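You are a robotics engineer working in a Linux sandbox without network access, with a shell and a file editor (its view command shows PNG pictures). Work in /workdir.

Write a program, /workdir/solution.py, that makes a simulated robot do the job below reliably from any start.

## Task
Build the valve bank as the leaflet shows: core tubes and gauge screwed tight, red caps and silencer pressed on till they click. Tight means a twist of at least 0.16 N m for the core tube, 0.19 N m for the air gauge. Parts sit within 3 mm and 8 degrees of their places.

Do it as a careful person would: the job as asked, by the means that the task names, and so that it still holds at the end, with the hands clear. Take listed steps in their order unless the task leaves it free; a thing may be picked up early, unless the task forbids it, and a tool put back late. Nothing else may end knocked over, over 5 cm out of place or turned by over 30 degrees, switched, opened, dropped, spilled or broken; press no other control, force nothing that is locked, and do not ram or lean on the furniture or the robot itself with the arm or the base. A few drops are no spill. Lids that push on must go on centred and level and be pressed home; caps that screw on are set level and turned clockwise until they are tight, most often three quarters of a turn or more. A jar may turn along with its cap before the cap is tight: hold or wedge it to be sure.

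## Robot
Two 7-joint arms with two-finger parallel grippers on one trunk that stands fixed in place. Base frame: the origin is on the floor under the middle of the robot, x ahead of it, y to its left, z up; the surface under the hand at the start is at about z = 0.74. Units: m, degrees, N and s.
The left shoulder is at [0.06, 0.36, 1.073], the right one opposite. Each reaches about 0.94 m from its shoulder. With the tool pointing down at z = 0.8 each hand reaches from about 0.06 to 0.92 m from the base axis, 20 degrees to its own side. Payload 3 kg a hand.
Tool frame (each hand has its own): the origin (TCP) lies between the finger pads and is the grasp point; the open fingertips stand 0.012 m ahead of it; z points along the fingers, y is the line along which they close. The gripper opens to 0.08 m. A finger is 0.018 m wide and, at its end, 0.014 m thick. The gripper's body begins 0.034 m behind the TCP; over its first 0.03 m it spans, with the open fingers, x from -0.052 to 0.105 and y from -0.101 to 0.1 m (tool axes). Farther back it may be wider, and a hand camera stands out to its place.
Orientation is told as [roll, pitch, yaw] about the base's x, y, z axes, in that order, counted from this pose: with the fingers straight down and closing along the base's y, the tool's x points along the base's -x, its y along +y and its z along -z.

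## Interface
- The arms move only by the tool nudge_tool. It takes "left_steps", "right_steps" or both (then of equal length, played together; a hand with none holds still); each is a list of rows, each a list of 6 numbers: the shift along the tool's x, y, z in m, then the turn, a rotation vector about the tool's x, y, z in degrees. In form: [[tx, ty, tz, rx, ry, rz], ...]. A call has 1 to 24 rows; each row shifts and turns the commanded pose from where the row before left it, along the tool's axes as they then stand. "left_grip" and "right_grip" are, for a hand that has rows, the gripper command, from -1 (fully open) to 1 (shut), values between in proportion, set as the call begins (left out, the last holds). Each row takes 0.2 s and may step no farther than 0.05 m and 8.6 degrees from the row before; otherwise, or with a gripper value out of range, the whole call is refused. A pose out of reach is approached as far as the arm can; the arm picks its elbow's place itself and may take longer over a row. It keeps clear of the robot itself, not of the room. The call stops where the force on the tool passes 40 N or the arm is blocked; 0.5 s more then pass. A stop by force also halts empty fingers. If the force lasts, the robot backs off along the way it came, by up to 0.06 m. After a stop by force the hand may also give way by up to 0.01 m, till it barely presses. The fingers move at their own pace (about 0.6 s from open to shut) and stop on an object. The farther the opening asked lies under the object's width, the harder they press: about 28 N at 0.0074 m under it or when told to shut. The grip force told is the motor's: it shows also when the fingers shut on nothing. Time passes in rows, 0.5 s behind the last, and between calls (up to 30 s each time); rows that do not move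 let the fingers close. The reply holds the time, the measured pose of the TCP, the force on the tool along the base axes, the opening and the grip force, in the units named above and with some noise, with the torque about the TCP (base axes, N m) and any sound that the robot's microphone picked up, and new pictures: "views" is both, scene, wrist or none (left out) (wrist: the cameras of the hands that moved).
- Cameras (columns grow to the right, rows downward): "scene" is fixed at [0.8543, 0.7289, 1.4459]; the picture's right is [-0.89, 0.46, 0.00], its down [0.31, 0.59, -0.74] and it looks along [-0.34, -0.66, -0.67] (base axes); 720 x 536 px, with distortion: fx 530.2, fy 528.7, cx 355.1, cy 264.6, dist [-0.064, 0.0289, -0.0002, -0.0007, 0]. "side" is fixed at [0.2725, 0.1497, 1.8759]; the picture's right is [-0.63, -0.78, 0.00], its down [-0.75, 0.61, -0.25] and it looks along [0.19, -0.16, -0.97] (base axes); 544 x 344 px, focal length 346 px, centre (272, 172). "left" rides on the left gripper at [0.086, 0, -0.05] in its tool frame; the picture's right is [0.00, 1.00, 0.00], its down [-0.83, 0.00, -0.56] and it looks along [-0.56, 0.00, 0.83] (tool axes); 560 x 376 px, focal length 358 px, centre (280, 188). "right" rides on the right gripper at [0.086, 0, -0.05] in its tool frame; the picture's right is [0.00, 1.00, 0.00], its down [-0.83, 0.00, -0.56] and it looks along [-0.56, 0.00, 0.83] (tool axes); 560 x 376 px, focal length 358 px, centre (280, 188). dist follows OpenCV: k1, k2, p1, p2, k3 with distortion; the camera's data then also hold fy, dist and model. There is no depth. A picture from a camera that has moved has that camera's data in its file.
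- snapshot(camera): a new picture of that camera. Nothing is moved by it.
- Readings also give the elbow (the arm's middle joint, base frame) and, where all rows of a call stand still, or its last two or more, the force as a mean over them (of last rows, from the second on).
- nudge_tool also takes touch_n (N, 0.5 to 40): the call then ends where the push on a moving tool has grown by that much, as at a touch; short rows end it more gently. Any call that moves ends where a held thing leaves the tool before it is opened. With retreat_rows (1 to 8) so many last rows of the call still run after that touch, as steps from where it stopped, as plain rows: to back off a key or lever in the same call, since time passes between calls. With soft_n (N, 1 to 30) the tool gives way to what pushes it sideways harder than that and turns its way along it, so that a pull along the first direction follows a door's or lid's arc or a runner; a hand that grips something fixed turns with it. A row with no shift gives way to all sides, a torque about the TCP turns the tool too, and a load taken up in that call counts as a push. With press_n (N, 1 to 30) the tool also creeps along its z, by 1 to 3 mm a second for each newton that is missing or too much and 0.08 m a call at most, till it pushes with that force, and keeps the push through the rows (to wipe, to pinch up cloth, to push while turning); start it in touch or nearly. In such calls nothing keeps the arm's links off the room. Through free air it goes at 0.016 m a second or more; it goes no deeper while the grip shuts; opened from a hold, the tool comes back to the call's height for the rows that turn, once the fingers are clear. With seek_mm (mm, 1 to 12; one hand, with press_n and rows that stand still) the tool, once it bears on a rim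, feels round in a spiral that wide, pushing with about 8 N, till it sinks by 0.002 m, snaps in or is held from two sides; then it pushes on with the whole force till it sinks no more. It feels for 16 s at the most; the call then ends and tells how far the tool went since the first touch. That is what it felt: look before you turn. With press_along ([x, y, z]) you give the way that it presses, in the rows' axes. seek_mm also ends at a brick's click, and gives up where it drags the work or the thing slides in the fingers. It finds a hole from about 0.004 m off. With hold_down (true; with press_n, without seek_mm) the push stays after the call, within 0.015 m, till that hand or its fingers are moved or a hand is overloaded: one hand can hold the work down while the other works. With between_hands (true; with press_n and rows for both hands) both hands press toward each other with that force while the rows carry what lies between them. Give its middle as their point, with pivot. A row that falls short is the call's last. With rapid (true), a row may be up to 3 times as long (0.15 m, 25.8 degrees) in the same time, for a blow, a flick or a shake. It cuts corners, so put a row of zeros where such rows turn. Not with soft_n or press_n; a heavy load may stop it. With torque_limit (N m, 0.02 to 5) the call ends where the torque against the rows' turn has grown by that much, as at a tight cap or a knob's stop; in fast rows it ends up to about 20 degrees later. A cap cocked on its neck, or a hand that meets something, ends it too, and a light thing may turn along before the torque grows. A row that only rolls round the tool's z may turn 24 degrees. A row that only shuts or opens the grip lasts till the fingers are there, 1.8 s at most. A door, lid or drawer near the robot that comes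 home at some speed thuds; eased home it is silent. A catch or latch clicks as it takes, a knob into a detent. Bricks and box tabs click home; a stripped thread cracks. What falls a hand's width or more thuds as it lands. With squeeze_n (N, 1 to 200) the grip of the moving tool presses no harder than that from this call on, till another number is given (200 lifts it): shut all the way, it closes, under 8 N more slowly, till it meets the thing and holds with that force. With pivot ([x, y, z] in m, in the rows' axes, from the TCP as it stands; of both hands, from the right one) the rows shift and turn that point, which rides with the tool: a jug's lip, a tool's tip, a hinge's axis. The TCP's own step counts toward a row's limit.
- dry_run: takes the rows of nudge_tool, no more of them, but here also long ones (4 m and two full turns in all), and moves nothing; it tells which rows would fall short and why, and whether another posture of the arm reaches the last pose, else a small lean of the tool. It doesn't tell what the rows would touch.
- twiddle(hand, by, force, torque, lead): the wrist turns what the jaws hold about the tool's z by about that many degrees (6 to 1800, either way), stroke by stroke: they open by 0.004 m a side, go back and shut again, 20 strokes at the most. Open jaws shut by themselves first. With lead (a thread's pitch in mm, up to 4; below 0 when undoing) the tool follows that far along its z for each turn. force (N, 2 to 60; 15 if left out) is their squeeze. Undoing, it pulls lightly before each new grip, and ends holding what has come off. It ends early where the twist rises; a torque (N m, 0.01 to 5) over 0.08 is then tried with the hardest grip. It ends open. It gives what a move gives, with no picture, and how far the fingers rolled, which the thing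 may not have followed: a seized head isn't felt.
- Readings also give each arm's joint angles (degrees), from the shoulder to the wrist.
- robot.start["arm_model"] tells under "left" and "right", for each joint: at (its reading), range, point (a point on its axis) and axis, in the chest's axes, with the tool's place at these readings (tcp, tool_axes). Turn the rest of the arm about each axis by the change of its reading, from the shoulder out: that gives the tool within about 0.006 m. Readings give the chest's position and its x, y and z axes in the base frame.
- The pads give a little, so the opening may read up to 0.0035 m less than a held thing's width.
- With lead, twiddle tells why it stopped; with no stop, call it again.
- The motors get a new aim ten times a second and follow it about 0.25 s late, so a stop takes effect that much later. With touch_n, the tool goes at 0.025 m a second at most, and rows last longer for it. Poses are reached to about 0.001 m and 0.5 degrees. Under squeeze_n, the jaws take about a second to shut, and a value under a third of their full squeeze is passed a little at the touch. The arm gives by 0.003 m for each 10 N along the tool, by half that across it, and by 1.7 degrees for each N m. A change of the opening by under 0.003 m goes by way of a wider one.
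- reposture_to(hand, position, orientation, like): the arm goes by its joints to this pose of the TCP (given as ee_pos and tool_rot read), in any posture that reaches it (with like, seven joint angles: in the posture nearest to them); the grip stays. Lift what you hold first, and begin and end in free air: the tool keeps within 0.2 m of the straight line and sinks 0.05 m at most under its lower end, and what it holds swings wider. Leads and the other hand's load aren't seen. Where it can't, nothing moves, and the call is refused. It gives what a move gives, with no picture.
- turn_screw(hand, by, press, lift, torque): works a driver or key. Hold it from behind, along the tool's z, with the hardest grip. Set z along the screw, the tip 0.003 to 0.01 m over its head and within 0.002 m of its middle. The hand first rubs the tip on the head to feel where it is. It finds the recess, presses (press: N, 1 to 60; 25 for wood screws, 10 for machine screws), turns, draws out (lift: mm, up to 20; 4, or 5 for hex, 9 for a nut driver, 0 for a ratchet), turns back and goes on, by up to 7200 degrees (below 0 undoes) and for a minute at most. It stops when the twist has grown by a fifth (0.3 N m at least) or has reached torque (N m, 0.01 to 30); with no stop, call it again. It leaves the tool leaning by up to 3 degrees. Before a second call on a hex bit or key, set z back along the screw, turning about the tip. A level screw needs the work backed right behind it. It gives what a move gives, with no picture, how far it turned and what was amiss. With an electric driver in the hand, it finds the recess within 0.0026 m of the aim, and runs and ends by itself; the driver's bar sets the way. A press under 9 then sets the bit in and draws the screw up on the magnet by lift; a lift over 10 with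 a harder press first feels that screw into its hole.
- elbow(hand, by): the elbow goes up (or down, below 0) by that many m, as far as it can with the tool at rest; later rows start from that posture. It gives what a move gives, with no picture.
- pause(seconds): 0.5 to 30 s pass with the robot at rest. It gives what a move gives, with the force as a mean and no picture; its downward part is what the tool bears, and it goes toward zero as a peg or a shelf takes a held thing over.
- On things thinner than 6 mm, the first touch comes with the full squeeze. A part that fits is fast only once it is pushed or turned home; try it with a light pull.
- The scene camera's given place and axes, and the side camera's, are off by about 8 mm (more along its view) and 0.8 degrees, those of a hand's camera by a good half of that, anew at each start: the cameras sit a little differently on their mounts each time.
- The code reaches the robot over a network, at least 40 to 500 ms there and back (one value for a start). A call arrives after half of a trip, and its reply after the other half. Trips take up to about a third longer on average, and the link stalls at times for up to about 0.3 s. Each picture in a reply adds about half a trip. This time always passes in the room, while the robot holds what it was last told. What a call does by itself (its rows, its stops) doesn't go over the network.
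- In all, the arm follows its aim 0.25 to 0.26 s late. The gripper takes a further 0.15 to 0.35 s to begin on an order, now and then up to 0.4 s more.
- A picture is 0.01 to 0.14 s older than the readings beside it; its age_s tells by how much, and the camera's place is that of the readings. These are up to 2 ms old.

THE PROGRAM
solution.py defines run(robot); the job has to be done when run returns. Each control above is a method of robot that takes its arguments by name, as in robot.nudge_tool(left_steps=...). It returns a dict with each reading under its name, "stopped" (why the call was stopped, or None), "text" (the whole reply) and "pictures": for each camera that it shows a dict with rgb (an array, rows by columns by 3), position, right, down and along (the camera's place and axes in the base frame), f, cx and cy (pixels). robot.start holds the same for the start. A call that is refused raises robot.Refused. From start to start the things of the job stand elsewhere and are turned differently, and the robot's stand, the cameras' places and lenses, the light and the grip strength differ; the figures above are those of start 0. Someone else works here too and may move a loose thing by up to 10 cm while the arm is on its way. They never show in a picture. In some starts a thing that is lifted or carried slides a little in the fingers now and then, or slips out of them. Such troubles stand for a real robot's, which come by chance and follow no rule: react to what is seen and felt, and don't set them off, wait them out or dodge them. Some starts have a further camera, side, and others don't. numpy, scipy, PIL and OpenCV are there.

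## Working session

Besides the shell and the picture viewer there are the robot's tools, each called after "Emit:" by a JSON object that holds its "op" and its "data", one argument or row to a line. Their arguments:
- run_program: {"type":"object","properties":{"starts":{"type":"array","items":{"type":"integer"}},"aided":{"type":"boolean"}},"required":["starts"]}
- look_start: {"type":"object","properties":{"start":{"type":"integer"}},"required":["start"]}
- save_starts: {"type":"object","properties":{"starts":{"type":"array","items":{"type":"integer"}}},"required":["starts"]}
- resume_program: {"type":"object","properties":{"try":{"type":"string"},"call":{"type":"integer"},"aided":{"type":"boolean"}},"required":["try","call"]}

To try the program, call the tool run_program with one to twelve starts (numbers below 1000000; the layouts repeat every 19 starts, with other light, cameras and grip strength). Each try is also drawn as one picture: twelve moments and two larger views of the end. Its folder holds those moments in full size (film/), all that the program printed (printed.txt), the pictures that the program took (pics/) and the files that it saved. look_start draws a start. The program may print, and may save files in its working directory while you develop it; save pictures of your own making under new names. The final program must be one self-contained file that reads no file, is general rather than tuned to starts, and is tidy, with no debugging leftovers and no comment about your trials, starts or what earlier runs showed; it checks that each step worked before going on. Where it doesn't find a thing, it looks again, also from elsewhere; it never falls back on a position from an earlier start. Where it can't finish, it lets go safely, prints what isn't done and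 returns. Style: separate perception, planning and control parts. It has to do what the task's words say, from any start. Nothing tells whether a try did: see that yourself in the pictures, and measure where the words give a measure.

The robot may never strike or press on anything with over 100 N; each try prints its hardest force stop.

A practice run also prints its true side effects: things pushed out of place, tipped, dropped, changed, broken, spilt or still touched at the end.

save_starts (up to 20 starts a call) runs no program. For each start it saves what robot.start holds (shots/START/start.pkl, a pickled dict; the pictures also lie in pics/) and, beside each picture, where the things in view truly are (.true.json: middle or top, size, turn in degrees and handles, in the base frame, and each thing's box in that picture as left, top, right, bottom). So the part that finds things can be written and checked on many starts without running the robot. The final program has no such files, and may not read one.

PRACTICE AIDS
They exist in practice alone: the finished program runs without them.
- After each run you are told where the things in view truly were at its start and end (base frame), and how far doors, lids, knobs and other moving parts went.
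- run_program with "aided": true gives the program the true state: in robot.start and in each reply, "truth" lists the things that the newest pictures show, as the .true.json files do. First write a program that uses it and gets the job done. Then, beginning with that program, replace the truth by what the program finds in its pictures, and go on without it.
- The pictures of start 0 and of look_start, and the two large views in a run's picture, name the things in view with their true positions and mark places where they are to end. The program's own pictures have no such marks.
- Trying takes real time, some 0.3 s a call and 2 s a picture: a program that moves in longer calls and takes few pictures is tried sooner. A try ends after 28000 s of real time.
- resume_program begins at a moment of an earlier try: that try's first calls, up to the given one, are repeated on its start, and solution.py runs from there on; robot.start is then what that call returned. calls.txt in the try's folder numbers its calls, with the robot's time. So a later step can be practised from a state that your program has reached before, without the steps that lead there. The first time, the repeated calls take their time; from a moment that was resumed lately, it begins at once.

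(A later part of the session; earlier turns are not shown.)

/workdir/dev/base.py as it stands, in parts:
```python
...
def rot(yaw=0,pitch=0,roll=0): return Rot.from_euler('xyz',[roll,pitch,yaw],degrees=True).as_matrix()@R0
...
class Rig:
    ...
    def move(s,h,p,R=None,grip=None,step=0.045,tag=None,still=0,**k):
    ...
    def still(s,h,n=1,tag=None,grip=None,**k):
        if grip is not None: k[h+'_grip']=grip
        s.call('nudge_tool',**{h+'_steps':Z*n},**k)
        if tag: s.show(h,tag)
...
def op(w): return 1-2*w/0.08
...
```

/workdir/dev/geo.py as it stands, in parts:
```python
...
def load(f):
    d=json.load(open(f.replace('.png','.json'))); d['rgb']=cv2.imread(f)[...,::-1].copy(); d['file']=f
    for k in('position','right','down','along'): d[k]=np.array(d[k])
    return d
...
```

View /workdir/view/m2.png

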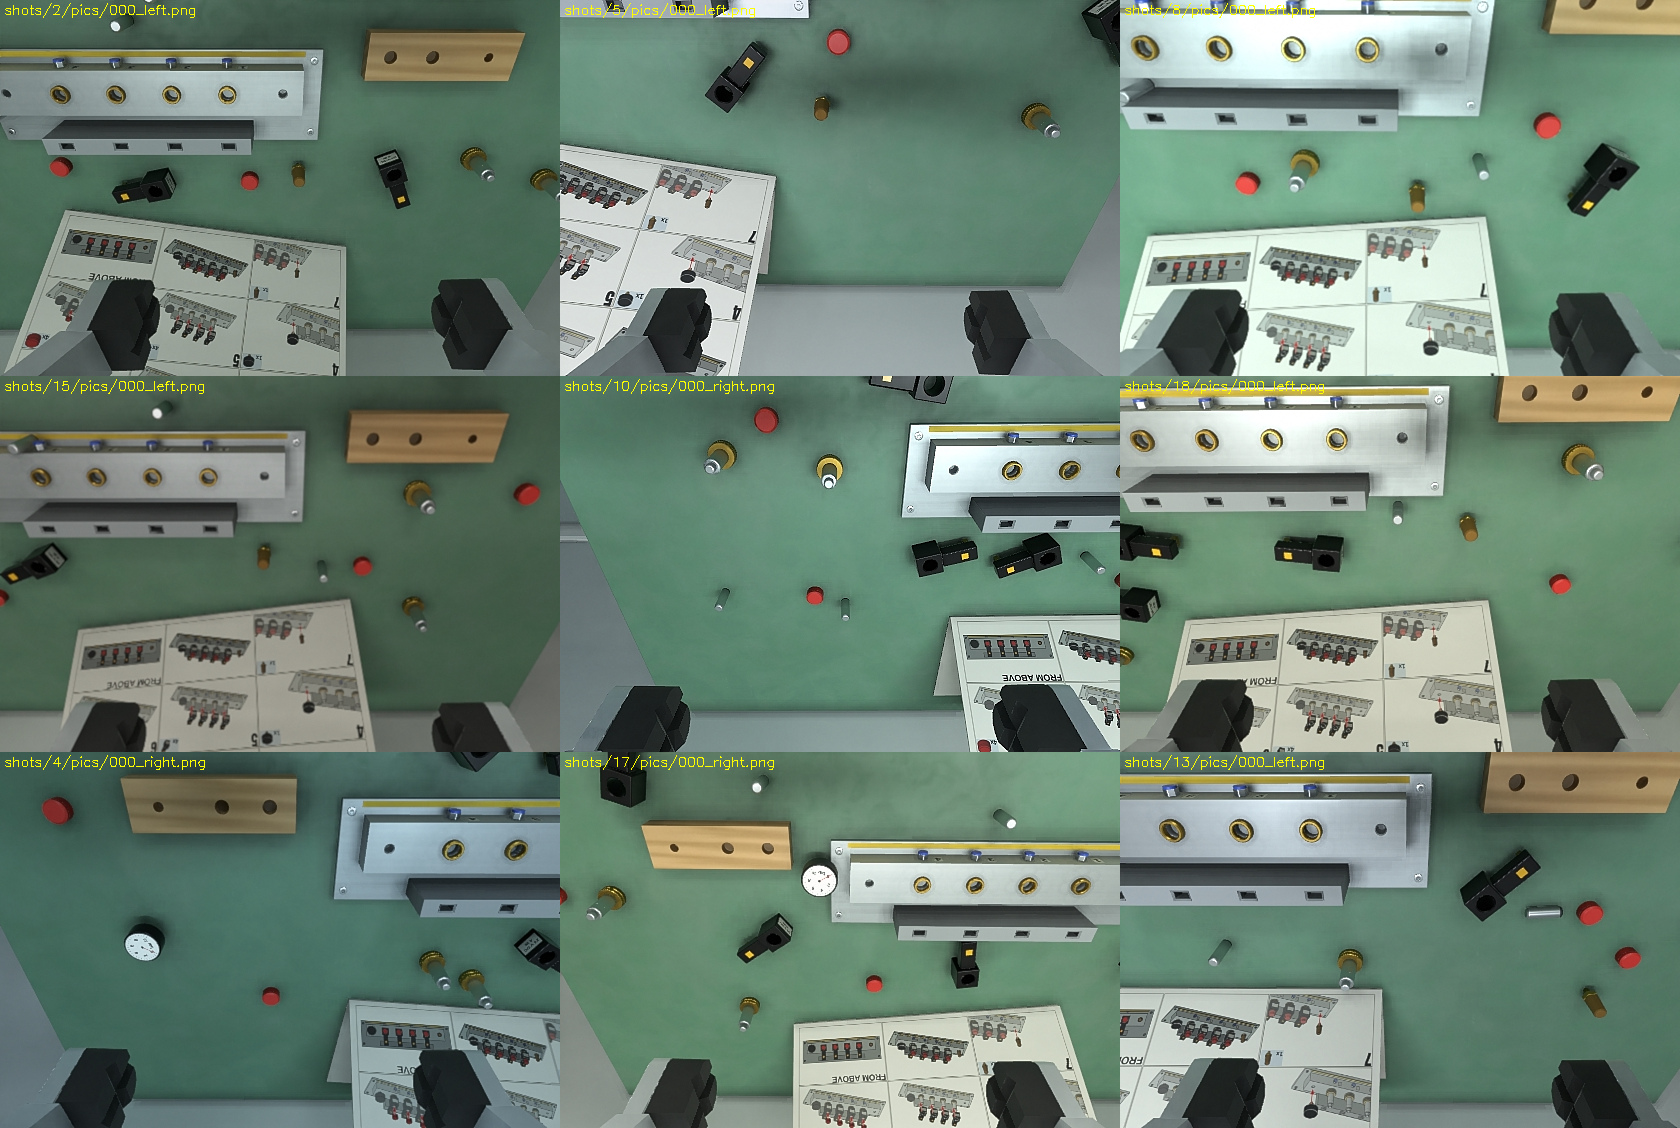

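```bash
cd /workdir; cat dev/ba1.py | head -30; cat > dev/c1.py <<'E'
import cv2
DATA=[]
def keep(g,h,tag):
    r=g.last; p=dict(r['pictures'][h]); p['png']=cv2.imencode('.png',p['rgb'][...,::-1])[1].tobytes()
    rgb=p.pop('rgb')
    DATA.append(dict(tag=tag,hand=h,pic=p,read={k:v for k,v in r.items() if k not in('pictures','truth')},truth=r.get('truth')))
    return dict(p,rgb=rgb)
def look(g,h,p,R,tag,grip=None):
    g.move(h,p,R,still=2,views='wrist',grip=grip)
    if h not in g.last['pictures']: g.still(h,views='wrist')
    return keep(g,h,tag)
def backp(p,uv,z):
    R=np.c_[p['right'],p['down'],p['along']]; d=R@np.r_[(np.array(uv)-[p['cx']-.5,p['cy']-.5])/p['f'],1]
    o=np.array(p['position']); t=(z-o[2])/d[2]; return o+d*t,t
def collars(p):
    im=cv2.GaussianBlur(p['rgb'].astype(np.float32),(0,0),0.7)+2
    ch=im/im.sum(2,keepdims=True); m=ch[...,1]-np.maximum(ch[...,0],ch[...,2]*0.9)>0.04
    tab=np.median(im[m],axis=0); im=im/tab*[80,122,96]
    y=((im[...,0]>im[...,1]*0.98)&(im[...,2]<0.66*im[...,0])&(im[...,1]>0.65*im[...,0])).astype(np.uint8)
    y=cv2.morphologyEx(y,cv2.MORPH_CLOSE,np.ones((3,3)))
    out=[]
    for c in cv2.findContours(y,cv2.RETR_EXTERNAL,cv2.CHAIN_APPROX_NONE)[0]:
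        hl=cv2.convexHull(c); M=cv2.moments(hl)
        if M['m00']<20: continue
        X,t=backp(p,(M['m10']/M['m00'],M['m01']/M['m00']),0.779); w=np.ptp(hl[:,0,0])*t/p['f']
        if 0.013<w<0.026: out.append(X[:2])
    return out
def manifold(pics):
    best=(0,None)
    for p in pics:
        P=np.array(collars(p))
        for a in P:
            for b in P:
                d=b-a
                if not(0.165<np.linalg.norm(d)<0.195 and d[1]>0.1): continue
                e=sum(np.linalg.norm(P-(a+d*k/3),axis=1).min() for k in(1,2))
                s=1/(e+0.002)
                if e<0.012 and s>best[0]: best=(s,(a+b)/2)
    return best[1]
def run(robot):
    g=Rig(robot); pics=[]
    for h,s in(('right',-1),('left',1)): g.move(h,[0.33,0.52*s,1.05],rot(0),grip=1)
    print('shut',g.last['left_grip_force'],g.last['right_grip_force'])
    print(robot.dry_run(left_steps=[[-0.3,0,0.2,0,0,0],[-0.5,0,0,0,0,0]])) if abs(robot.start['left_ee_pos'][0]-0.52)<0.004 else 0
    C=None; known=[]
    for h,s in(('left',1),('right',-1)):
        for x,y in((0.33,0.47),(0.33,0.15),(0.48,0.0),(0.63,0.15),(0.63,0.47)):
            pics.append(look(g,h,[x,y*s,1.0],rot(0),'survey',grip=-1))
            for t in g.last['truth']:
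                if not any(t['name']==k['name'] and np.linalg.norm(np.subtract(t['centre'],k['centre']))<0.004 for k in known): known.append(t)
        g.move(h,[0.33,0.52*s,1.05],rot(0))
    C=manifold(pics); print('C',C,len(known))
    for h,s in(('left',1),('right',-1)):
        if C is not None:
            for yaw,pitch,z,off in((0,0,0.93,(0,0)),(-90,0,0.90,(0,0)),(-160,0,0.92,(0,0)),(-90,-12,0.95,(0,0.06)),(50,0,0.91,(0,0.02)),(0,20,0.88,(0.02,0.045)),(0,0,0.86,(0,0.06))):
                look(g,h,[C[0]+off[0],C[1]+off[1]*s,z],rot(yaw*s,pitch),'cal')
        g.move(h,[0.55,0.3*s,0.95],rot(0))
        mine=[t for t in known if t['centre'][1]*s>0 and np.hypot(t['centre'][0]-0.06,t['centre'][1]-0.36*s)<0.78]
        rng=np.random.default_rng(int(robot.start['left_ee_pos'][0]*1e4))
        for t in sorted(mine,key=lambda t:t['centre'][0]):
            x,y,_=t['centre']; yaw=rng.uniform(-100,50)*s
            z=rng.choice([0.83,0.85,0.88]) if x<0.72 or abs(y)>0.35 else 0.88
            if x>0.72 and abs(y)<0.35: yaw=0; x-=0.03
            if C is not None and abs(x-C[0])<0.15 and abs(y-C[1])<0.3: z=max(z,0.85)
            g.move(h,[x,y,0.89],rot(yaw))
            look(g,h,[x,y,z],rot(yaw),'close',grip=op(0.05))
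            g.move(h,[x,y,0.89])
        g.move(h,[0.5,0.45*s,0.95],rot(0),grip=-1); g.move(h,[0.33,0.52*s,1.05],rot(0))
    pickle.dump(dict(data=DATA,known=known,C=C,arm=robot.start['arm_model']),open('data.pkl','wb'))
E
cat dev/base.py dev/c1.py > solution.py
python3 - <<'E'
import pickle,numpy as np
exec(open('solution.py').read())
for s in range(19):
    d=pickle.load(open(f'shots/{s}/start.pkl','rb'))
    print(s,manifold([d['pictures']['left'],d['pictures']['right']]),[len(collars(d['pictures'][h])) for h in('left','right')])
print(d['arm_model']['left'])
E
```

```text
import sys; sys.path.insert(0,'dev')
from geo import *
obs=[];pics=[load(f) for f in sorted(glob.glob('runs/003_start0/pics/*left.png'))]+[load(f'runs/002_start0/pics/{n}_left.png') for n in ('027','029','031','034','036')]
ys=np.array([0.071,0.011,-0.049,-0.109])
for k,p in enumerate(pics):
    im=cv2.resize(p['rgb'],None,fx=4,fy=4,interpolation=cv2.INTER_CUBIC).astype(np.float32)
    b=((im[...,0]+im[...,1])/2-im[...,2])/(im.sum(2)/3+20)
    m=((b>0.3)&(im[...,0]>im[...,1]*0.98)).astype(np.uint8)
    cs,_=cv2.findContours(m,cv2.RETR_EXTERNAL,cv2.CHAIN_APPROX_NONE)
    for c in cs:
        hull=cv2.convexHull(c); M=cv2.moments(hull)
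        if M['m00']<3000 or cv2.contourArea(c)<0.95*M['m00']: continue
        if c.min()<2 or c[:,0,0].max()>2236: continue
        uv=(np.array([M['m10'],M['m01']])/M['m00']+.5)/4-.5
        X=back(p,uv,0.783)[0]
        j=np.argmin(abs(ys-X[1]))
        if abs(X[0]-0.565)<0.02 and abs(X[1]-ys[j])<0.02: obs.append((k,j,uv,M['m00']/16))
print(len(obs))
for ncal in (6,7,8):
    def res(v):
        cal=v[:ncal];P=v[ncal:].reshape(4,3)
        return np.concatenate([proj(pics[k],P[j],cal)[0]-uv for k,j,uv,_ in obs])
    v=np.r_[np.zeros(ncal),np.c_[[0.565]*4,ys,[0.783]*4].ravel()]
    r=least_squares(res,v,loss='soft_l1',f_scale=0.3,x_scale=0.001)
    print(np.round(r.x[:3]*1000,2),np.degrees(r.x[3:6]).round(2),r.x[6:ncal]); print((r.x[ncal:].reshape(4,3)*1000).round(2)); print('rms',np.sqrt((r.fun**2).mean()),np.median(abs(r.fun)))
    if ncal==6:
        np.save('dev/cal0.npy',r.x[:6])
        for k in range(len(pics)): print(k,[(int(j),tuple(e.round(1).tolist())) for (kk,j,_,_),e in zip(obs,r.fun.reshape(-1,2)) if kk==k].__repr__().replace('np.int64',''))
0 None [7, 4]
1 [ 0.57055064 -0.12601234] [4, 8]
2 [ 0.56026363 -0.01497648] [7, 3]
3 None [3, 4]
4 None [2, 4]
5 None [1, 6]
6 [ 0.559219   -0.06998554] [7, 3]
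7 [ 0.61848449 -0.07154243] [7, 4]
8 None [4, 3]
9 None [3, 4]
10 [0.67112211 0.02271597] [8, 4]
11 [0.61817008 0.02779489] [7, 6]
12 None [6, 1]
13 None [5, 5]
14 None [5, 2]
15 [ 0.57291393 -0.06887231] [8, 5]
16 [0.56340293 0.08200855] [7, 1]
17 [ 0.67063364 -0.01509589] [5, 6]
18 None [4, 3]
{'at': [26.88, 9.44, 6.95, 107.1, -1.27, 63.54, 34.33], 'range': [[-164.0, 164.0], [-99.0, 99.0], [-164.0, 164.0], [6.0, 174.0], [-164.0, 164.0], [-33.0, 179.0], [-209.0, 119.0]], 'point': [[0.06, 0.36, 0.0], [0.06, 0.36, 0.0], [0.1062, 0.3366, 0.3117], [0.1738, 0.2911, 0.2983], [0.4891, 0.0782, 0.201], [0.4891, 0.0782, 0.201], [0.5618, 0.0286, 0.094]], 'axis': [[0.0, 0.0, -1.0], [0.4521, 0.892, 0.0], [-0.1463, 0.0742, -0.9865], [0.5553, 0.8314, -0.0199], [-0.7395, 0.5045, 0.4457], [0.5636, 0.8261, 0.0], [0.0001, 0.0, 1.0]], 'slides': [False, False, False, False, False, False, False], 'tcp': [0.5618, 0.0286, -0.006], 'tool_axes': [[-1.0, -0.0004, 0.0001], [-0.0004, 1.0, 0.0], [-0.0001, 0.0, -1.0]]}
```

Emit:
{"op": "run_program", "data": {
  "starts": [19,21,24,27,29,32,34,36,37],
  "aided": true
}}

```text
start 19: the program ran to its end; ended at 156 s after 82 calls; force stops 0; side effects: none; picture: runs/009_start19/film.png
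truly, at the start (base frame, m): valve plunger middle [0.451, 0.153, 0.759], turned -157.0 degrees; valve coil middle [0.439, 0.07, 0.757], turned -146.0 degrees; valve plunger middle [0.545, 0.445, 0.759], turned 30.0 degrees; valve coil middle [0.672, 0.038, 0.757], turned 108.0 degrees; valve plunger middle [0.477, -0.382, 0.759], turned -116.0 degrees; valve coil middle [0.676, -0.043, 0.757], turned 34.0 degrees; valve plunger middle [0.457, -0.181, 0.759], turned -121.0 degrees; valve coil middle [0.442, -0.061, 0.757], turned -77.0 degrees; core tube middle [0.403, 0.15, 0.767], turned -141.0 degrees; coil cap middle [0.697, 0.133, 0.747], turned -126.0 degrees; core tube middle [0.672, 0.436, 0.767], turned -53.0 degrees; coil cap middle [0.634, 0.385, 0.747], turned 8.0 degrees; core tube middle [0.711, -0.169, 0.767], turned 17.0 degrees; coil cap middle [0.387, -0.351, 0.747], turned 133.0 degrees; core tube middle [0.801, -0.415, 0.767], turned -140.0 degrees; coil cap middle [0.577, -0.496, 0.747], turned 113.0 degrees
truly, at the end (base frame, m): valve plunger middle [0.451, 0.153, 0.759], turned -157.0 degrees; valve coil middle [0.439, 0.07, 0.757], turned -146.0 degrees; valve plunger middle [0.545, 0.445, 0.759], turned 30.0 degrees; valve coil middle [0.672, 0.038, 0.757], turned 108.0 degrees; valve plunger middle [0.477, -0.382, 0.759], turned -116.0 degrees; valve coil middle [0.676, -0.043, 0.757], turned 34.0 degrees; valve plunger middle [0.457, -0.181, 0.759], turned -121.0 degrees; valve coil middle [0.442, -0.061, 0.757], turned -77.0 degrees; core tube middle [0.403, 0.15, 0.767], turned -141.0 degrees; coil cap middle [0.697, 0.133, 0.747], turned -126.0 degrees; core tube middle [0.672, 0.436, 0.767], turned -53.0 degrees; coil cap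 middle [0.634, 0.385, 0.747], turned 8.0 degrees; core tube middle [0.711, -0.169, 0.767], turned 17.0 degrees; coil cap middle [0.387, -0.351, 0.747], turned 133.0 degrees; core tube middle [0.801, -0.415, 0.767], turned -140.0 degrees; coil cap middle [0.577, -0.496, 0.747], turned 113.0 degrees
shut 32.3 33.5
C [ 0.56322222 -0.02429686] 16

start 21: the program ran to its end; ended at 158 s after 82 calls; force stops 0; side effects: none; picture: runs/009_start21/film.png
truly, at the start (base frame, m): valve plunger middle [0.461, -0.034, 0.759], turned -4.0 degrees; valve coil middle [0.432, 0.296, 0.757], turned 154.0 degrees; valve plunger middle [0.5, -0.034, 0.759], turned -109.0 degrees; valve coil middle [0.694, 0.281, 0.757], turned -66.0 degrees; valve plunger middle [0.597, -0.199, 0.767], turned 158.0 degrees; valve coil middle [0.705, -0.056, 0.757], turned -167.0 degrees; valve plunger middle [0.474, 0.003, 0.759], turned 135.0 degrees; valve coil middle [0.572, -0.505, 0.757], turned 29.0 degrees; core tube middle [0.698, 0.488, 0.767], turned 169.0 degrees; coil cap middle [0.383, 0.05, 0.747], turned 67.0 degrees; core tube middle [0.666, 0.382, 0.767], turned -166.0 degrees; coil cap middle [0.7, 0.087, 0.747], turned -105.0 degrees; core tube middle [0.352, -0.364, 0.767], turned -150.0 degrees; coil cap middle [0.734, -0.296, 0.747], turned -84.0 degrees; core tube middle [0.757, -0.405, 0.767], turned 128.0 degrees; coil cap middle [0.678, -0.162, 0.747], turned -27.0 degrees
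truly, at the end (base frame, m): valve plunger middle [0.461, -0.034, 0.759], turned -4.0 degrees; valve coil middle [0.432, 0.296, 0.757], turned 154.0 degrees; valve plunger middle [0.5, -0.034, 0.759], turned -109.0 degrees; valve coil middle [0.694, 0.281, 0.757], turned -66.0 degrees; valve plunger middle [0.597, -0.199, 0.767], turned 158.0 degrees; valve coil middle [0.705, -0.056, 0.757], turned -167.0 degrees; valve plunger middle [0.474, 0.003, 0.759], turned 135.0 degrees; valve coil middle [0.572, -0.505, 0.757], turned 29.0 degrees; core tube middle [0.698, 0.488, 0.767], turned 169.0 degrees; coil cap middle [0.383, 0.05, 0.747], turned 67.0 degrees; core tube middle [0.666, 0.382, 0.767], turned -166.0 degrees; coil cap middle [0.7, 0.087, 0.747], turned -105.0 degrees; core tube middle [0.352, -0.364, 0.767], turned -150.0 degrees; coil cap middle [0.734, -0.296, 0.747], turned -84.0 degrees; core tube middle [0.757, -0.405, 0.767], turned 128.0 degrees; coil cap middle [0.678, -0.162, 0.747], turned -27.0 degrees
shut 18.6 16.6
C [ 0.5708514  -0.01983928] 16

start 24: the program ran to its end; ended at 171 s after 83 calls; force stops 0; side effects: none; picture: runs/009_start24/film.png
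truly, at the start (base frame, m): valve plunger middle [0.533, 0.106, 0.767], turned -155.0 degrees; valve coil middle [0.649, 0.488, 0.757], turned -47.0 degrees; valve plunger middle [0.496, 0.198, 0.759], turned 0.0 degrees; valve coil middle [0.692, 0.098, 0.757], turned 47.0 degrees; valve plunger middle [0.44, -0.138, 0.759], turned -137.0 degrees; valve coil middle [0.516, -0.523, 0.757], turned 156.0 degrees; valve plunger middle [0.476, -0.428, 0.759], turned 111.0 degrees; valve coil middle [0.699, -0.294, 0.757], turned -56.0 degrees; core tube middle [0.742, 0.438, 0.767], turned -47.0 degrees; coil cap middle [0.6, 0.301, 0.747], turned 28.0 degrees; core tube middle [0.433, 0.271, 0.767], turned -13.0 degrees; coil cap middle [0.66, 0.204, 0.747], turned 63.0 degrees; core tube middle [0.592, -0.486, 0.767], turned 120.0 degrees; coil cap middle [0.68, -0.176, 0.747], turned -120.0 degrees; core tube middle [0.619, -0.359, 0.767], turned 125.0 degrees; coil cap middle [0.437, -0.097, 0.747], turned -79.0 degrees
truly, at the end (base frame, m): valve plunger middle [0.533, 0.106, 0.767], turned -155.0 degrees; valve coil middle [0.649, 0.488, 0.757], turned -47.0 degrees; valve plunger middle [0.496, 0.198, 0.759], turned 0.0 degrees; valve coil middle [0.692, 0.098, 0.757], turned 47.0 degrees; valve plunger middle [0.44, -0.138, 0.759], turned -137.0 degrees; valve coil middle [0.516, -0.523, 0.757], turned 156.0 degrees; valve plunger middle [0.476, -0.428, 0.759], turned 111.0 degrees; valve coil middle [0.699, -0.294, 0.757], turned -56.0 degrees; core tube middle [0.742, 0.438, 0.767], turned -47.0 degrees; coil cap middle [0.6, 0.301, 0.747], turned 28.0 degrees; core tube middle [0.433, 0.271, 0.767], turned -13.0 degrees; coil cap middle [0.66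, 0.204, 0.747], turned 63.0 degrees; core tube middle [0.592, -0.486, 0.767], turned 120.0 degrees; coil cap middle [0.68, -0.176, 0.747], turned -120.0 degrees; core tube middle [0.619, -0.359, 0.767], turned 125.0 degrees; coil cap middle [0.437, -0.097, 0.747], turned -79.0 degrees
 the last pose from here)', 'left hand would fall short': 'row 2 (row 2: the arm is stretched; short by 0.28 m and 0.0 degrees; no clear posture reaches the last pose from here)', 'truth': [{'name': 'valve plunger', 'centre': [0.533, 0.106, 0.767], 'size': [0.012, 0.012, 0.038], 'yaw': -155.0, 'tilt': 0, 'foot_top_z': [0.748, 0.786]}, {'name': 'valve coil', 'centre': [0.649, 0.488, 0.757], 'size': [0.03, 0.076, 0.034], 'yaw': -47.0, 'tilt': 0, 'foot_top_z': [0.74, 0.774]}, {'name': 'valve plunger', 'centre': [0.496, 0.198, 0.759], 'size': [0.012, 0.012, 0.038], 'yaw': 0.0, 'tilt': 0, 'foot_top_z': [0.74, 0.778]}, {'name': 'valve coil', 'centre': [0.692, 0.098, 0.757], 'size': [0.03, 0.076, 0.034], 'yaw': 47.0, 'tilt': 0, 'foot_top_z': [0.74, 0.774]}, {'name': 'valve plunger', 'centre': [0.44, -0.138, 0.759], 'size': [0.012, 0.012, 0.038], 'yaw': -137.0, 'tilt': 0, 'foot_top_z': [0.74, 0.778]}, {'name': 'valve coil', 'centre': [0.516, -0.523, 0.757], 'size': [0.03, 0.076, 0.034], 'yaw': 156.0, 'tilt': 0, 'foot_top_z': [0.74, 0.774]}, {'name': 'valve plunger', 'centre': [0.476, -0.428, 0.759], 'size': [0.012, 0.012, 0.038], 'yaw': 111.0, 'tilt': 0, 'foot_top_z': [0.74, 0.778]}, {'name': 'valve coil', 'centre': [0.699, -0.294, 0.757], 'size': [0.03, 0.076, 0.034], 'yaw': -56.0, 'tilt': 0, 'foot_top_z': [0.74, 0.774]}, {'name': 'core tube', 'centre': [0.742, 0.438, 0.767], 'size': [0.03, 0.03, 0.054], 'yaw': -47.0, 'tilt': 0, 'foot_top_z': [0.74, 0.794]}, {'name': 'coil cap', 'centre': [0.6, 0.301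, 0.747], 'size': [0.024, 0.024, 0.014], 'yaw': 28.0, 'tilt': 0, 'foot_top_z': [0.74, 0.754]}, {'name': 'core tube', 'centre': [0.433, 0.271, 0.767], 'size': [0.03, 0.03, 0.054], 'yaw': -13.0, 'tilt': 0, 'foot_top_z': [0.74, 0.794]}, {'name': 'coil cap', 'centre': [0.66, 0.204, 0.747], 'size': [0.024, 0.024, 0.014], 'yaw': 63.0, 'tilt': 0, 'foot_top_z': [0.74, 0.754]}, {'name': 'core tube', 'centre': [0.592, -0.486, 0.767], 'size': [0.03, 0.03, 0.054], 'yaw': 120.0, 'tilt': 0, 'foot_top_z': [0.74, 0.794]}, {'name': 'coil cap', 'centre': [0.68, -0.176, 0.747], 'size': [0.024, 0.024, 0.014], 'yaw': -120.0, 'tilt': 0, 'foot_top_z': [0.74, 0.754]}, {'name': 'core tube', 'centre': [0.619, -0.359, 0.767], 'size': [0.03, 0.03, 0.054], 'yaw': 125.0, 'tilt': 0, 'foot_top_z': [0.74, 0.794]}, {'name': 'coil cap', 'centre': [0.437, -0.097, 0.747], 'size': [0.024, 0.024, 0.014], 'yaw': -79.0, 'tilt': 0, 'foot_top_z': [0.74, 0.754]}], 'pictures': {}}
C [ 0.57376195 -0.02091881] 16

start 27: the program ran to its end; ended at 153 s after 79 calls; force stops 0; side effects: none; picture: runs/009_start27/film.png
truly, at the start (base frame, m): valve plunger middle [0.456, 0.057, 0.759], turned 90.0 degrees; valve coil middle [0.708, 0.409, 0.757], turned -112.0 degrees; valve plunger middle [0.688, 0.281, 0.759], turned -146.0 degrees; valve coil middle [0.407, 0.251, 0.757], turned 126.0 degrees; valve plunger middle [0.607, -0.04, 0.767], turned -46.0 degrees; valve coil middle [0.842, -0.363, 0.757], turned -106.0 degrees; valve plunger middle [0.484, 0.11, 0.759], turned 61.0 degrees; valve coil middle [0.386, -0.109, 0.757], turned -88.0 degrees; core tube middle [0.456, 0.378, 0.767], turned 40.0 degrees; coil cap middle [0.647, 0.345, 0.747], turned 103.0 degrees; core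 tube middle [0.694, 0.095, 0.767], turned 78.0 degrees; coil cap middle [0.625, 0.548, 0.747], turned 81.0 degrees; core tube middle [0.622, -0.298, 0.767], turned 39.0 degrees; coil cap middle [0.443, 0.005, 0.747], turned -165.0 degrees; core tube middle [0.474, -0.268, 0.767], turned 117.0 degrees; coil cap middle [0.72, 0.027, 0.747], turned 23.0 degrees
truly, at the end (base frame, m): valve plunger middle [0.456, 0.057, 0.759], turned 90.0 degrees; valve coil middle [0.708, 0.409, 0.757], turned -112.0 degrees; valve coil middle [0.407, 0.251, 0.757], turned 126.0 degrees; valve coil middle [0.842, -0.363, 0.757], turned -106.0 degrees; valve plunger middle [0.484, 0.11, 0.759], turned 61.0 degrees; valve coil middle [0.386, -0.109, 0.757], turned -88.0 degrees; core tube middle [0.456, 0.378, 0.767], turned 40.0 degrees; coil cap middle [0.647, 0.345, 0.747], turned 103.0 degrees; core tube middle [0.694, 0.095, 0.767], turned 78.0 degrees; coil cap middle [0.625, 0.548, 0.747], turned 81.0 degrees; core tube middle [0.622, -0.298, 0.767], turned 39.0 degrees; coil cap middle [0.443, 0.005, 0.747], turned -165.0 degrees; core tube middle [0.474, -0.268, 0.767], turned 117.0 degrees; coil cap middle [0.72, 0.027, 0.747], turned 23.0 degrees; air gauge middle [0.634, -0.426, 0.759], turned 12.0 degrees; exhaust silencer middle [0.724, 0.216, 0.762], turned -77.0 degrees
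shut 19.7 20.0
C [0.56678272 0.07827843] 16

start 29: the program ran to its end; ended at 159 s after 64 calls; force stops 0; side effects: none; picture: runs/009_start29/film.png
truly, at the start (base frame, m): valve plunger middle [0.798, 0.086, 0.759], turned -132.0 degrees; valve coil middle [0.792, -0.003, 0.757], turned -155.0 degrees; valve plunger middle [0.615, 0.513, 0.759], turned -25.0 degrees; valve coil middle [0.776, 0.441, 0.757], turned 163.0 degrees; valve plunger middle [0.857, -0.404, 0.759], turned 12.0 degrees; valve coil middle [0.786, -0.106, 0.757], turned 16.0 degrees; valve plunger middle [0.876, -0.233, 0.759], turned -41.0 degrees; valve coil middle [0.584, -0.173, 0.757], turned 171.0 degrees; core tube middle [0.737, 0.568, 0.767], turned -172.0 degrees; coil cap middle [0.734, 0.269, 0.747], turned 124.0 degrees; core tube middle [0.816, 0.254, 0.767], turned -170.0 degrees; coil cap middle [0.837, 0.155, 0.747], turned 59.0 degrees; core tube middle [0.66, -0.37, 0.767], turned -127.0 degrees; coil cap middle [0.861, -0.276, 0.747], turned -38.0 degrees; core tube middle [0.676, -0.251, 0.767], turned -49.0 degrees; coil cap middle [0.623, -0.316, 0.747], turned 66.0 degrees
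truly, at the end (base frame, m): valve plunger middle [0.798, 0.086, 0.759], turned -132.0 degrees; valve coil middle [0.792, -0.003, 0.757], turned -155.0 degrees; valve plunger middle [0.615, 0.513, 0.759], turned -25.0 degrees; valve coil middle [0.776, 0.441, 0.757], turned 163.0 degrees; valve plunger middle [0.857, -0.404, 0.759], turned 12.0 degrees; valve coil middle [0.786, -0.106, 0.757], turned 16.0 degrees; valve plunger middle [0.876, -0.233, 0.759], turned -41.0 degrees; valve coil middle [0.584, -0.173, 0.757], turned 171.0 degrees; core tube middle [0.737, 0.568, 0.767], turned -172.0 degrees; coil cap middle [0.734, 0.269, 0.747], turned 124.0 degrees; core tube middle [0.816, 0.254, 0.767], turned -170.0 degrees; coil cap middle [0.837, 0.155, 0.747], turned 59.0 degrees; core tube middle [0.66, -0.37, 0.767], turned -127.0 degrees; coil cap middle [0.861, -0.276, 0.747], turned -38.0 degrees; core tube middle [0.676, -0.251, 0.767], turned -49.0 degrees; coil cap middle [0.623, -0.316, 0.747], turned 66.0 degrees
shut 18.6 18.2
C [0.67074644 0.03184724] 16

start 32: the program ran to its end; ended at 161 s after 82 calls; force stops 0; side effects: none; picture: runs/009_start32/film.png
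truly, at the start (base frame, m): valve plunger middle [0.525, 0.498, 0.759], turned 67.0 degrees; valve coil middle [0.593, 0.593, 0.757], turned 45.0 degrees; valve plunger middle [0.718, 0.403, 0.746], turned -177.0 degrees; valve coil middle [0.676, 0.347, 0.757], turned 46.0 degrees; valve plunger middle [0.764, 0.041, 0.759], turned -115.0 degrees; valve coil middle [0.683, -0.139, 0.757], turned -35.0 degrees; valve plunger middle [0.665, -0.274, 0.759], turned 28.0 degrees; valve coil middle [0.658, -0.352, 0.757], turned 179.0 degrees; core tube middle [0.786, 0.187, 0.767], turned -123.0 degrees; coil cap middle [0.718, 0.453, 0.747], turned -76.0 degrees; core tube middle [0.745, 0.601, 0.767], turned 73.0 degrees; coil cap middle [0.78, 0.516, 0.747], turned -16.0 degrees; core tube middle [0.401, -0.304, 0.767], turned 132.0 degrees; coil cap middle [0.831, -0.346, 0.747], turned -8.0 degrees; core tube middle [0.711, -0.265, 0.767], turned 55.0 degrees; coil cap middle [0.494, -0.154, 0.747], turned -168.0 degrees
truly, at the end (base frame, m): valve plunger middle [0.525, 0.498, 0.759], turned 67.0 degrees; valve coil middle [0.593, 0.593, 0.757], turned 45.0 degrees; valve plunger middle [0.718, 0.403, 0.746], turned -177.0 degrees; valve coil middle [0.676, 0.347, 0.757], turned 46.0 degrees; valve plunger middle [0.764, 0.041, 0.759], turned -115.0 degrees; valve coil middle [0.683, -0.139, 0.757], turned -35.0 degrees; valve plunger middle [0.665, -0.274, 0.759], turned 28.0 degrees; valve coil middle [0.658, -0.352, 0.757], turned 179.0 degrees; core tube middle [0.786, 0.187, 0.767], turned -123.0 degrees; coil cap middle [0.718, 0.453, 0.747], turned -76.0 degrees; core tube middle [0.745, 0.601, 0.767], turned 73.0 degrees; coil cap middle [0.78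, 0.516, 0.747], turned -16.0 degrees; core tube middle [0.401, -0.304, 0.767], turned 132.0 degrees; coil cap middle [0.831, -0.346, 0.747], turned -8.0 degrees; core tube middle [0.711, -0.265, 0.767], turned 55.0 degrees; coil cap middle [0.494, -0.154, 0.747], turned -168.0 degrees
shut 27.6 29.3
C [0.62275037 0.08197769] 16

start 34: the program ran to its end; ended at 180 s after 82 calls; force stops 0; side effects: none; picture: runs/009_start34/film.png
truly, at the start (base frame, m): valve plunger middle [0.705, 0.153, 0.759], turned 132.0 degrees; valve coil middle [0.43, 0.255, 0.757], turned 147.0 degrees; valve plunger middle [0.504, -0.023, 0.759], turned 162.0 degrees; valve coil middle [0.362, -0.006, 0.757], turned -3.0 degrees; valve plunger middle [0.763, -0.397, 0.759], turned 137.0 degrees; valve coil middle [0.698, -0.232, 0.757], turned -158.0 degrees; valve plunger middle [0.536, -0.173, 0.767], turned 67.0 degrees; valve coil middle [0.657, -0.532, 0.757], turned -140.0 degrees; core tube middle [0.778, 0.293, 0.767], turned 173.0 degrees; coil cap middle [0.601, 0.392, 0.747], turned -59.0 degrees; core tube middle [0.6, 0.261, 0.767], turned 167.0 degrees; coil cap middle [0.705, 0.209, 0.747], turned 154.0 degrees; core tube middle [0.38, -0.315, 0.767], turned -51.0 degrees; coil cap middle [0.761, -0.313, 0.747], turned -163.0 degrees; core tube middle [0.704, -0.36, 0.767], turned 46.0 degrees; coil cap middle [0.682, -0.43, 0.747], turned 55.0 degrees
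truly, at the end (base frame, m): valve plunger middle [0.705, 0.153, 0.759], turned 132.0 degrees; valve coil middle [0.43, 0.255, 0.757], turned 147.0 degrees; valve plunger middle [0.504, -0.023, 0.759], turned 162.0 degrees; valve coil middle [0.362, -0.006, 0.757], turned -3.0 degrees; valve plunger middle [0.763, -0.397, 0.759], turned 137.0 degrees; valve coil middle [0.698, -0.232, 0.757], turned -158.0 degrees; valve plunger middle [0.536, -0.173, 0.767], turned 67.0 degrees; valve coil middle [0.657, -0.532, 0.757], turned -140.0 degrees; core tube middle [0.778, 0.293, 0.767], turned 173.0 degrees; coil cap middle [0.601, 0.392, 0.747], turned -59.0 degrees; core tube middle [0.6, 0.261, 0.767], turned 167.0 degrees; coil cap middle [0.705, 0.209, 0.747], turned 154.0 degrees; core tube middle [0.38, -0.315, 0.767], turned -51.0 degrees; coil cap middle [0.761, -0.313, 0.747], turned -163.0 degrees; core tube middle [0.704, -0.36, 0.767], turned 46.0 degrees; coil cap middle [0.682, -0.43, 0.747], turned 55.0 degrees
shut 20.9 21.5
C [ 0.56673201 -0.0686578 ] 16

start 36: the program ran to its end; ended at 148 s after 70 calls; force stops 0; side effects: none; picture: runs/009_start36/film.png
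truly, at the start (base frame, m): valve plunger middle [0.834, 0.36, 0.759], turned 93.0 degrees; valve coil middle [0.777, 0.223, 0.757], turned 74.0 degrees; valve plunger middle [0.814, 0.403, 0.759], turned -133.0 degrees; valve coil middle [0.79, -0.03, 0.757], turned 98.0 degrees; valve plunger middle [0.566, -0.286, 0.759], turned -144.0 degrees; valve coil middle [0.547, -0.42, 0.757], turned 71.0 degrees; valve plunger middle [0.599, -0.027, 0.759], turned -13.0 degrees; valve coil middle [0.762, -0.305, 0.757], turned -143.0 degrees; core tube middle [0.894, 0.398, 0.767], turned 61.0 degrees; coil cap middle [0.496, 0.067, 0.747], turned -42.0 degrees; core tube middle [0.697, 0.456, 0.767], turned 180.0 degrees; coil cap middle [0.694, 0.339, 0.747], turned 49.0 degrees; core tube middle [0.894, -0.343, 0.767], turned 32.0 degrees; coil cap middle [0.703, -0.566, 0.747], turned 157.0 degrees; core tube middle [0.705, -0.493, 0.767], turned 1.0 degrees; coil cap middle [0.845, -0.151, 0.747], turned 172.0 degrees
truly, at the end (base frame, m): valve plunger middle [0.834, 0.36, 0.759], turned 93.0 degrees; valve coil middle [0.777, 0.223, 0.757], turned 74.0 degrees; valve plunger middle [0.814, 0.403, 0.759], turned -133.0 degrees; valve coil middle [0.79, -0.03, 0.757], turned 98.0 degrees; valve plunger middle [0.566, -0.286, 0.759], turned -144.0 degrees; valve coil middle [0.547, -0.42, 0.757], turned 71.0 degrees; valve plunger middle [0.599, -0.027, 0.759], turned -13.0 degrees; valve coil middle [0.762, -0.305, 0.757], turned -143.0 degrees; core tube middle [0.956, 0.447, 0.767], turned 72.0 degrees; coil cap middle [0.496, 0.067, 0.747], turned -42.0 degrees; core tube middle [0.697, 0.456, 0.767], turned 180.0 degrees; coil cap middle [0.694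, 0.339, 0.747], turned 49.0 degrees; core tube middle [0.894, -0.343, 0.767], turned 32.0 degrees; coil cap middle [0.703, -0.566, 0.747], turned 157.0 degrees; core tube middle [0.705, -0.493, 0.767], turned 1.0 degrees; coil cap middle [0.845, -0.151, 0.747], turned 172.0 degrees
shut 31.2 32.3
C [ 0.67006    -0.02419741] 16

start 37: the program ran to its end; ended at 152 s after 76 calls; force stops 0; side effects: none; picture: runs/009_start37/film.png
truly, at the start (base frame, m): valve plunger middle [0.652, 0.025, 0.759], turned 39.0 degrees; valve coil middle [0.703, -0.08, 0.757], turned 173.0 degrees; valve plunger middle [0.429, 0.317, 0.759], turned 85.0 degrees; valve coil middle [0.693, 0.4, 0.757], turned 177.0 degrees; valve plunger middle [0.472, -0.388, 0.759], turned -132.0 degrees; valve coil middle [0.692, -0.273, 0.757], turned -8.0 degrees; valve plunger middle [0.812, -0.485, 0.759], turned -72.0 degrees; valve coil middle [0.78, -0.337, 0.757], turned 168.0 degrees; core tube middle [0.398, 0.02, 0.767], turned -38.0 degrees; coil cap middle [0.761, 0.233, 0.747], turned -112.0 degrees; core tube middle [0.598, 0.212, 0.767], turned 82.0 degrees; coil cap middle [0.446, 0.301, 0.747], turned -144.0 degrees; core tube middle [0.549, -0.576, 0.767], turned 10.0 degrees; coil cap middle [0.837, -0.491, 0.747], turned 49.0 degrees; core tube middle [0.894, -0.396, 0.767], turned 107.0 degrees; coil cap middle [0.663, -0.408, 0.747], turned 81.0 degrees
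truly, at the end (base frame, m): valve plunger middle [0.652, 0.025, 0.759], turned 39.0 degrees; valve coil middle [0.703, -0.08, 0.757], turned 173.0 degrees; valve plunger middle [0.429, 0.317, 0.759], turned 85.0 degrees; valve coil middle [0.693, 0.4, 0.757], turned 177.0 degrees; valve plunger middle [0.472, -0.388, 0.759], turned -132.0 degrees; valve coil middle [0.692, -0.273, 0.757], turned -8.0 degrees; valve plunger middle [0.812, -0.485, 0.759], turned -72.0 degrees; valve coil middle [0.78, -0.337, 0.757], turned 168.0 degrees; core tube middle [0.398, 0.02, 0.767], turned -38.0 degrees; coil cap middle [0.761, 0.233, 0.747], turned -112.0 degrees; core tube middle [0.598, 0.212, 0.767], turned 82.0 degrees; coil cap middle [0.446, 0.301, 0.747], turned -144.0 degrees; core tube middle [0.549, -0.576, 0.767], turned 10.0 degrees; coil cap middle [0.837, -0.491, 0.747], turned 49.0 degrees; core tube middle [0.894, -0.396, 0.767], turned 107.0 degrees; coil cap middle [0.663, -0.408, 0.747], turned 81.0 degrees
shut 15.8 16.5
C [ 0.57053372 -0.11821854] 16
```

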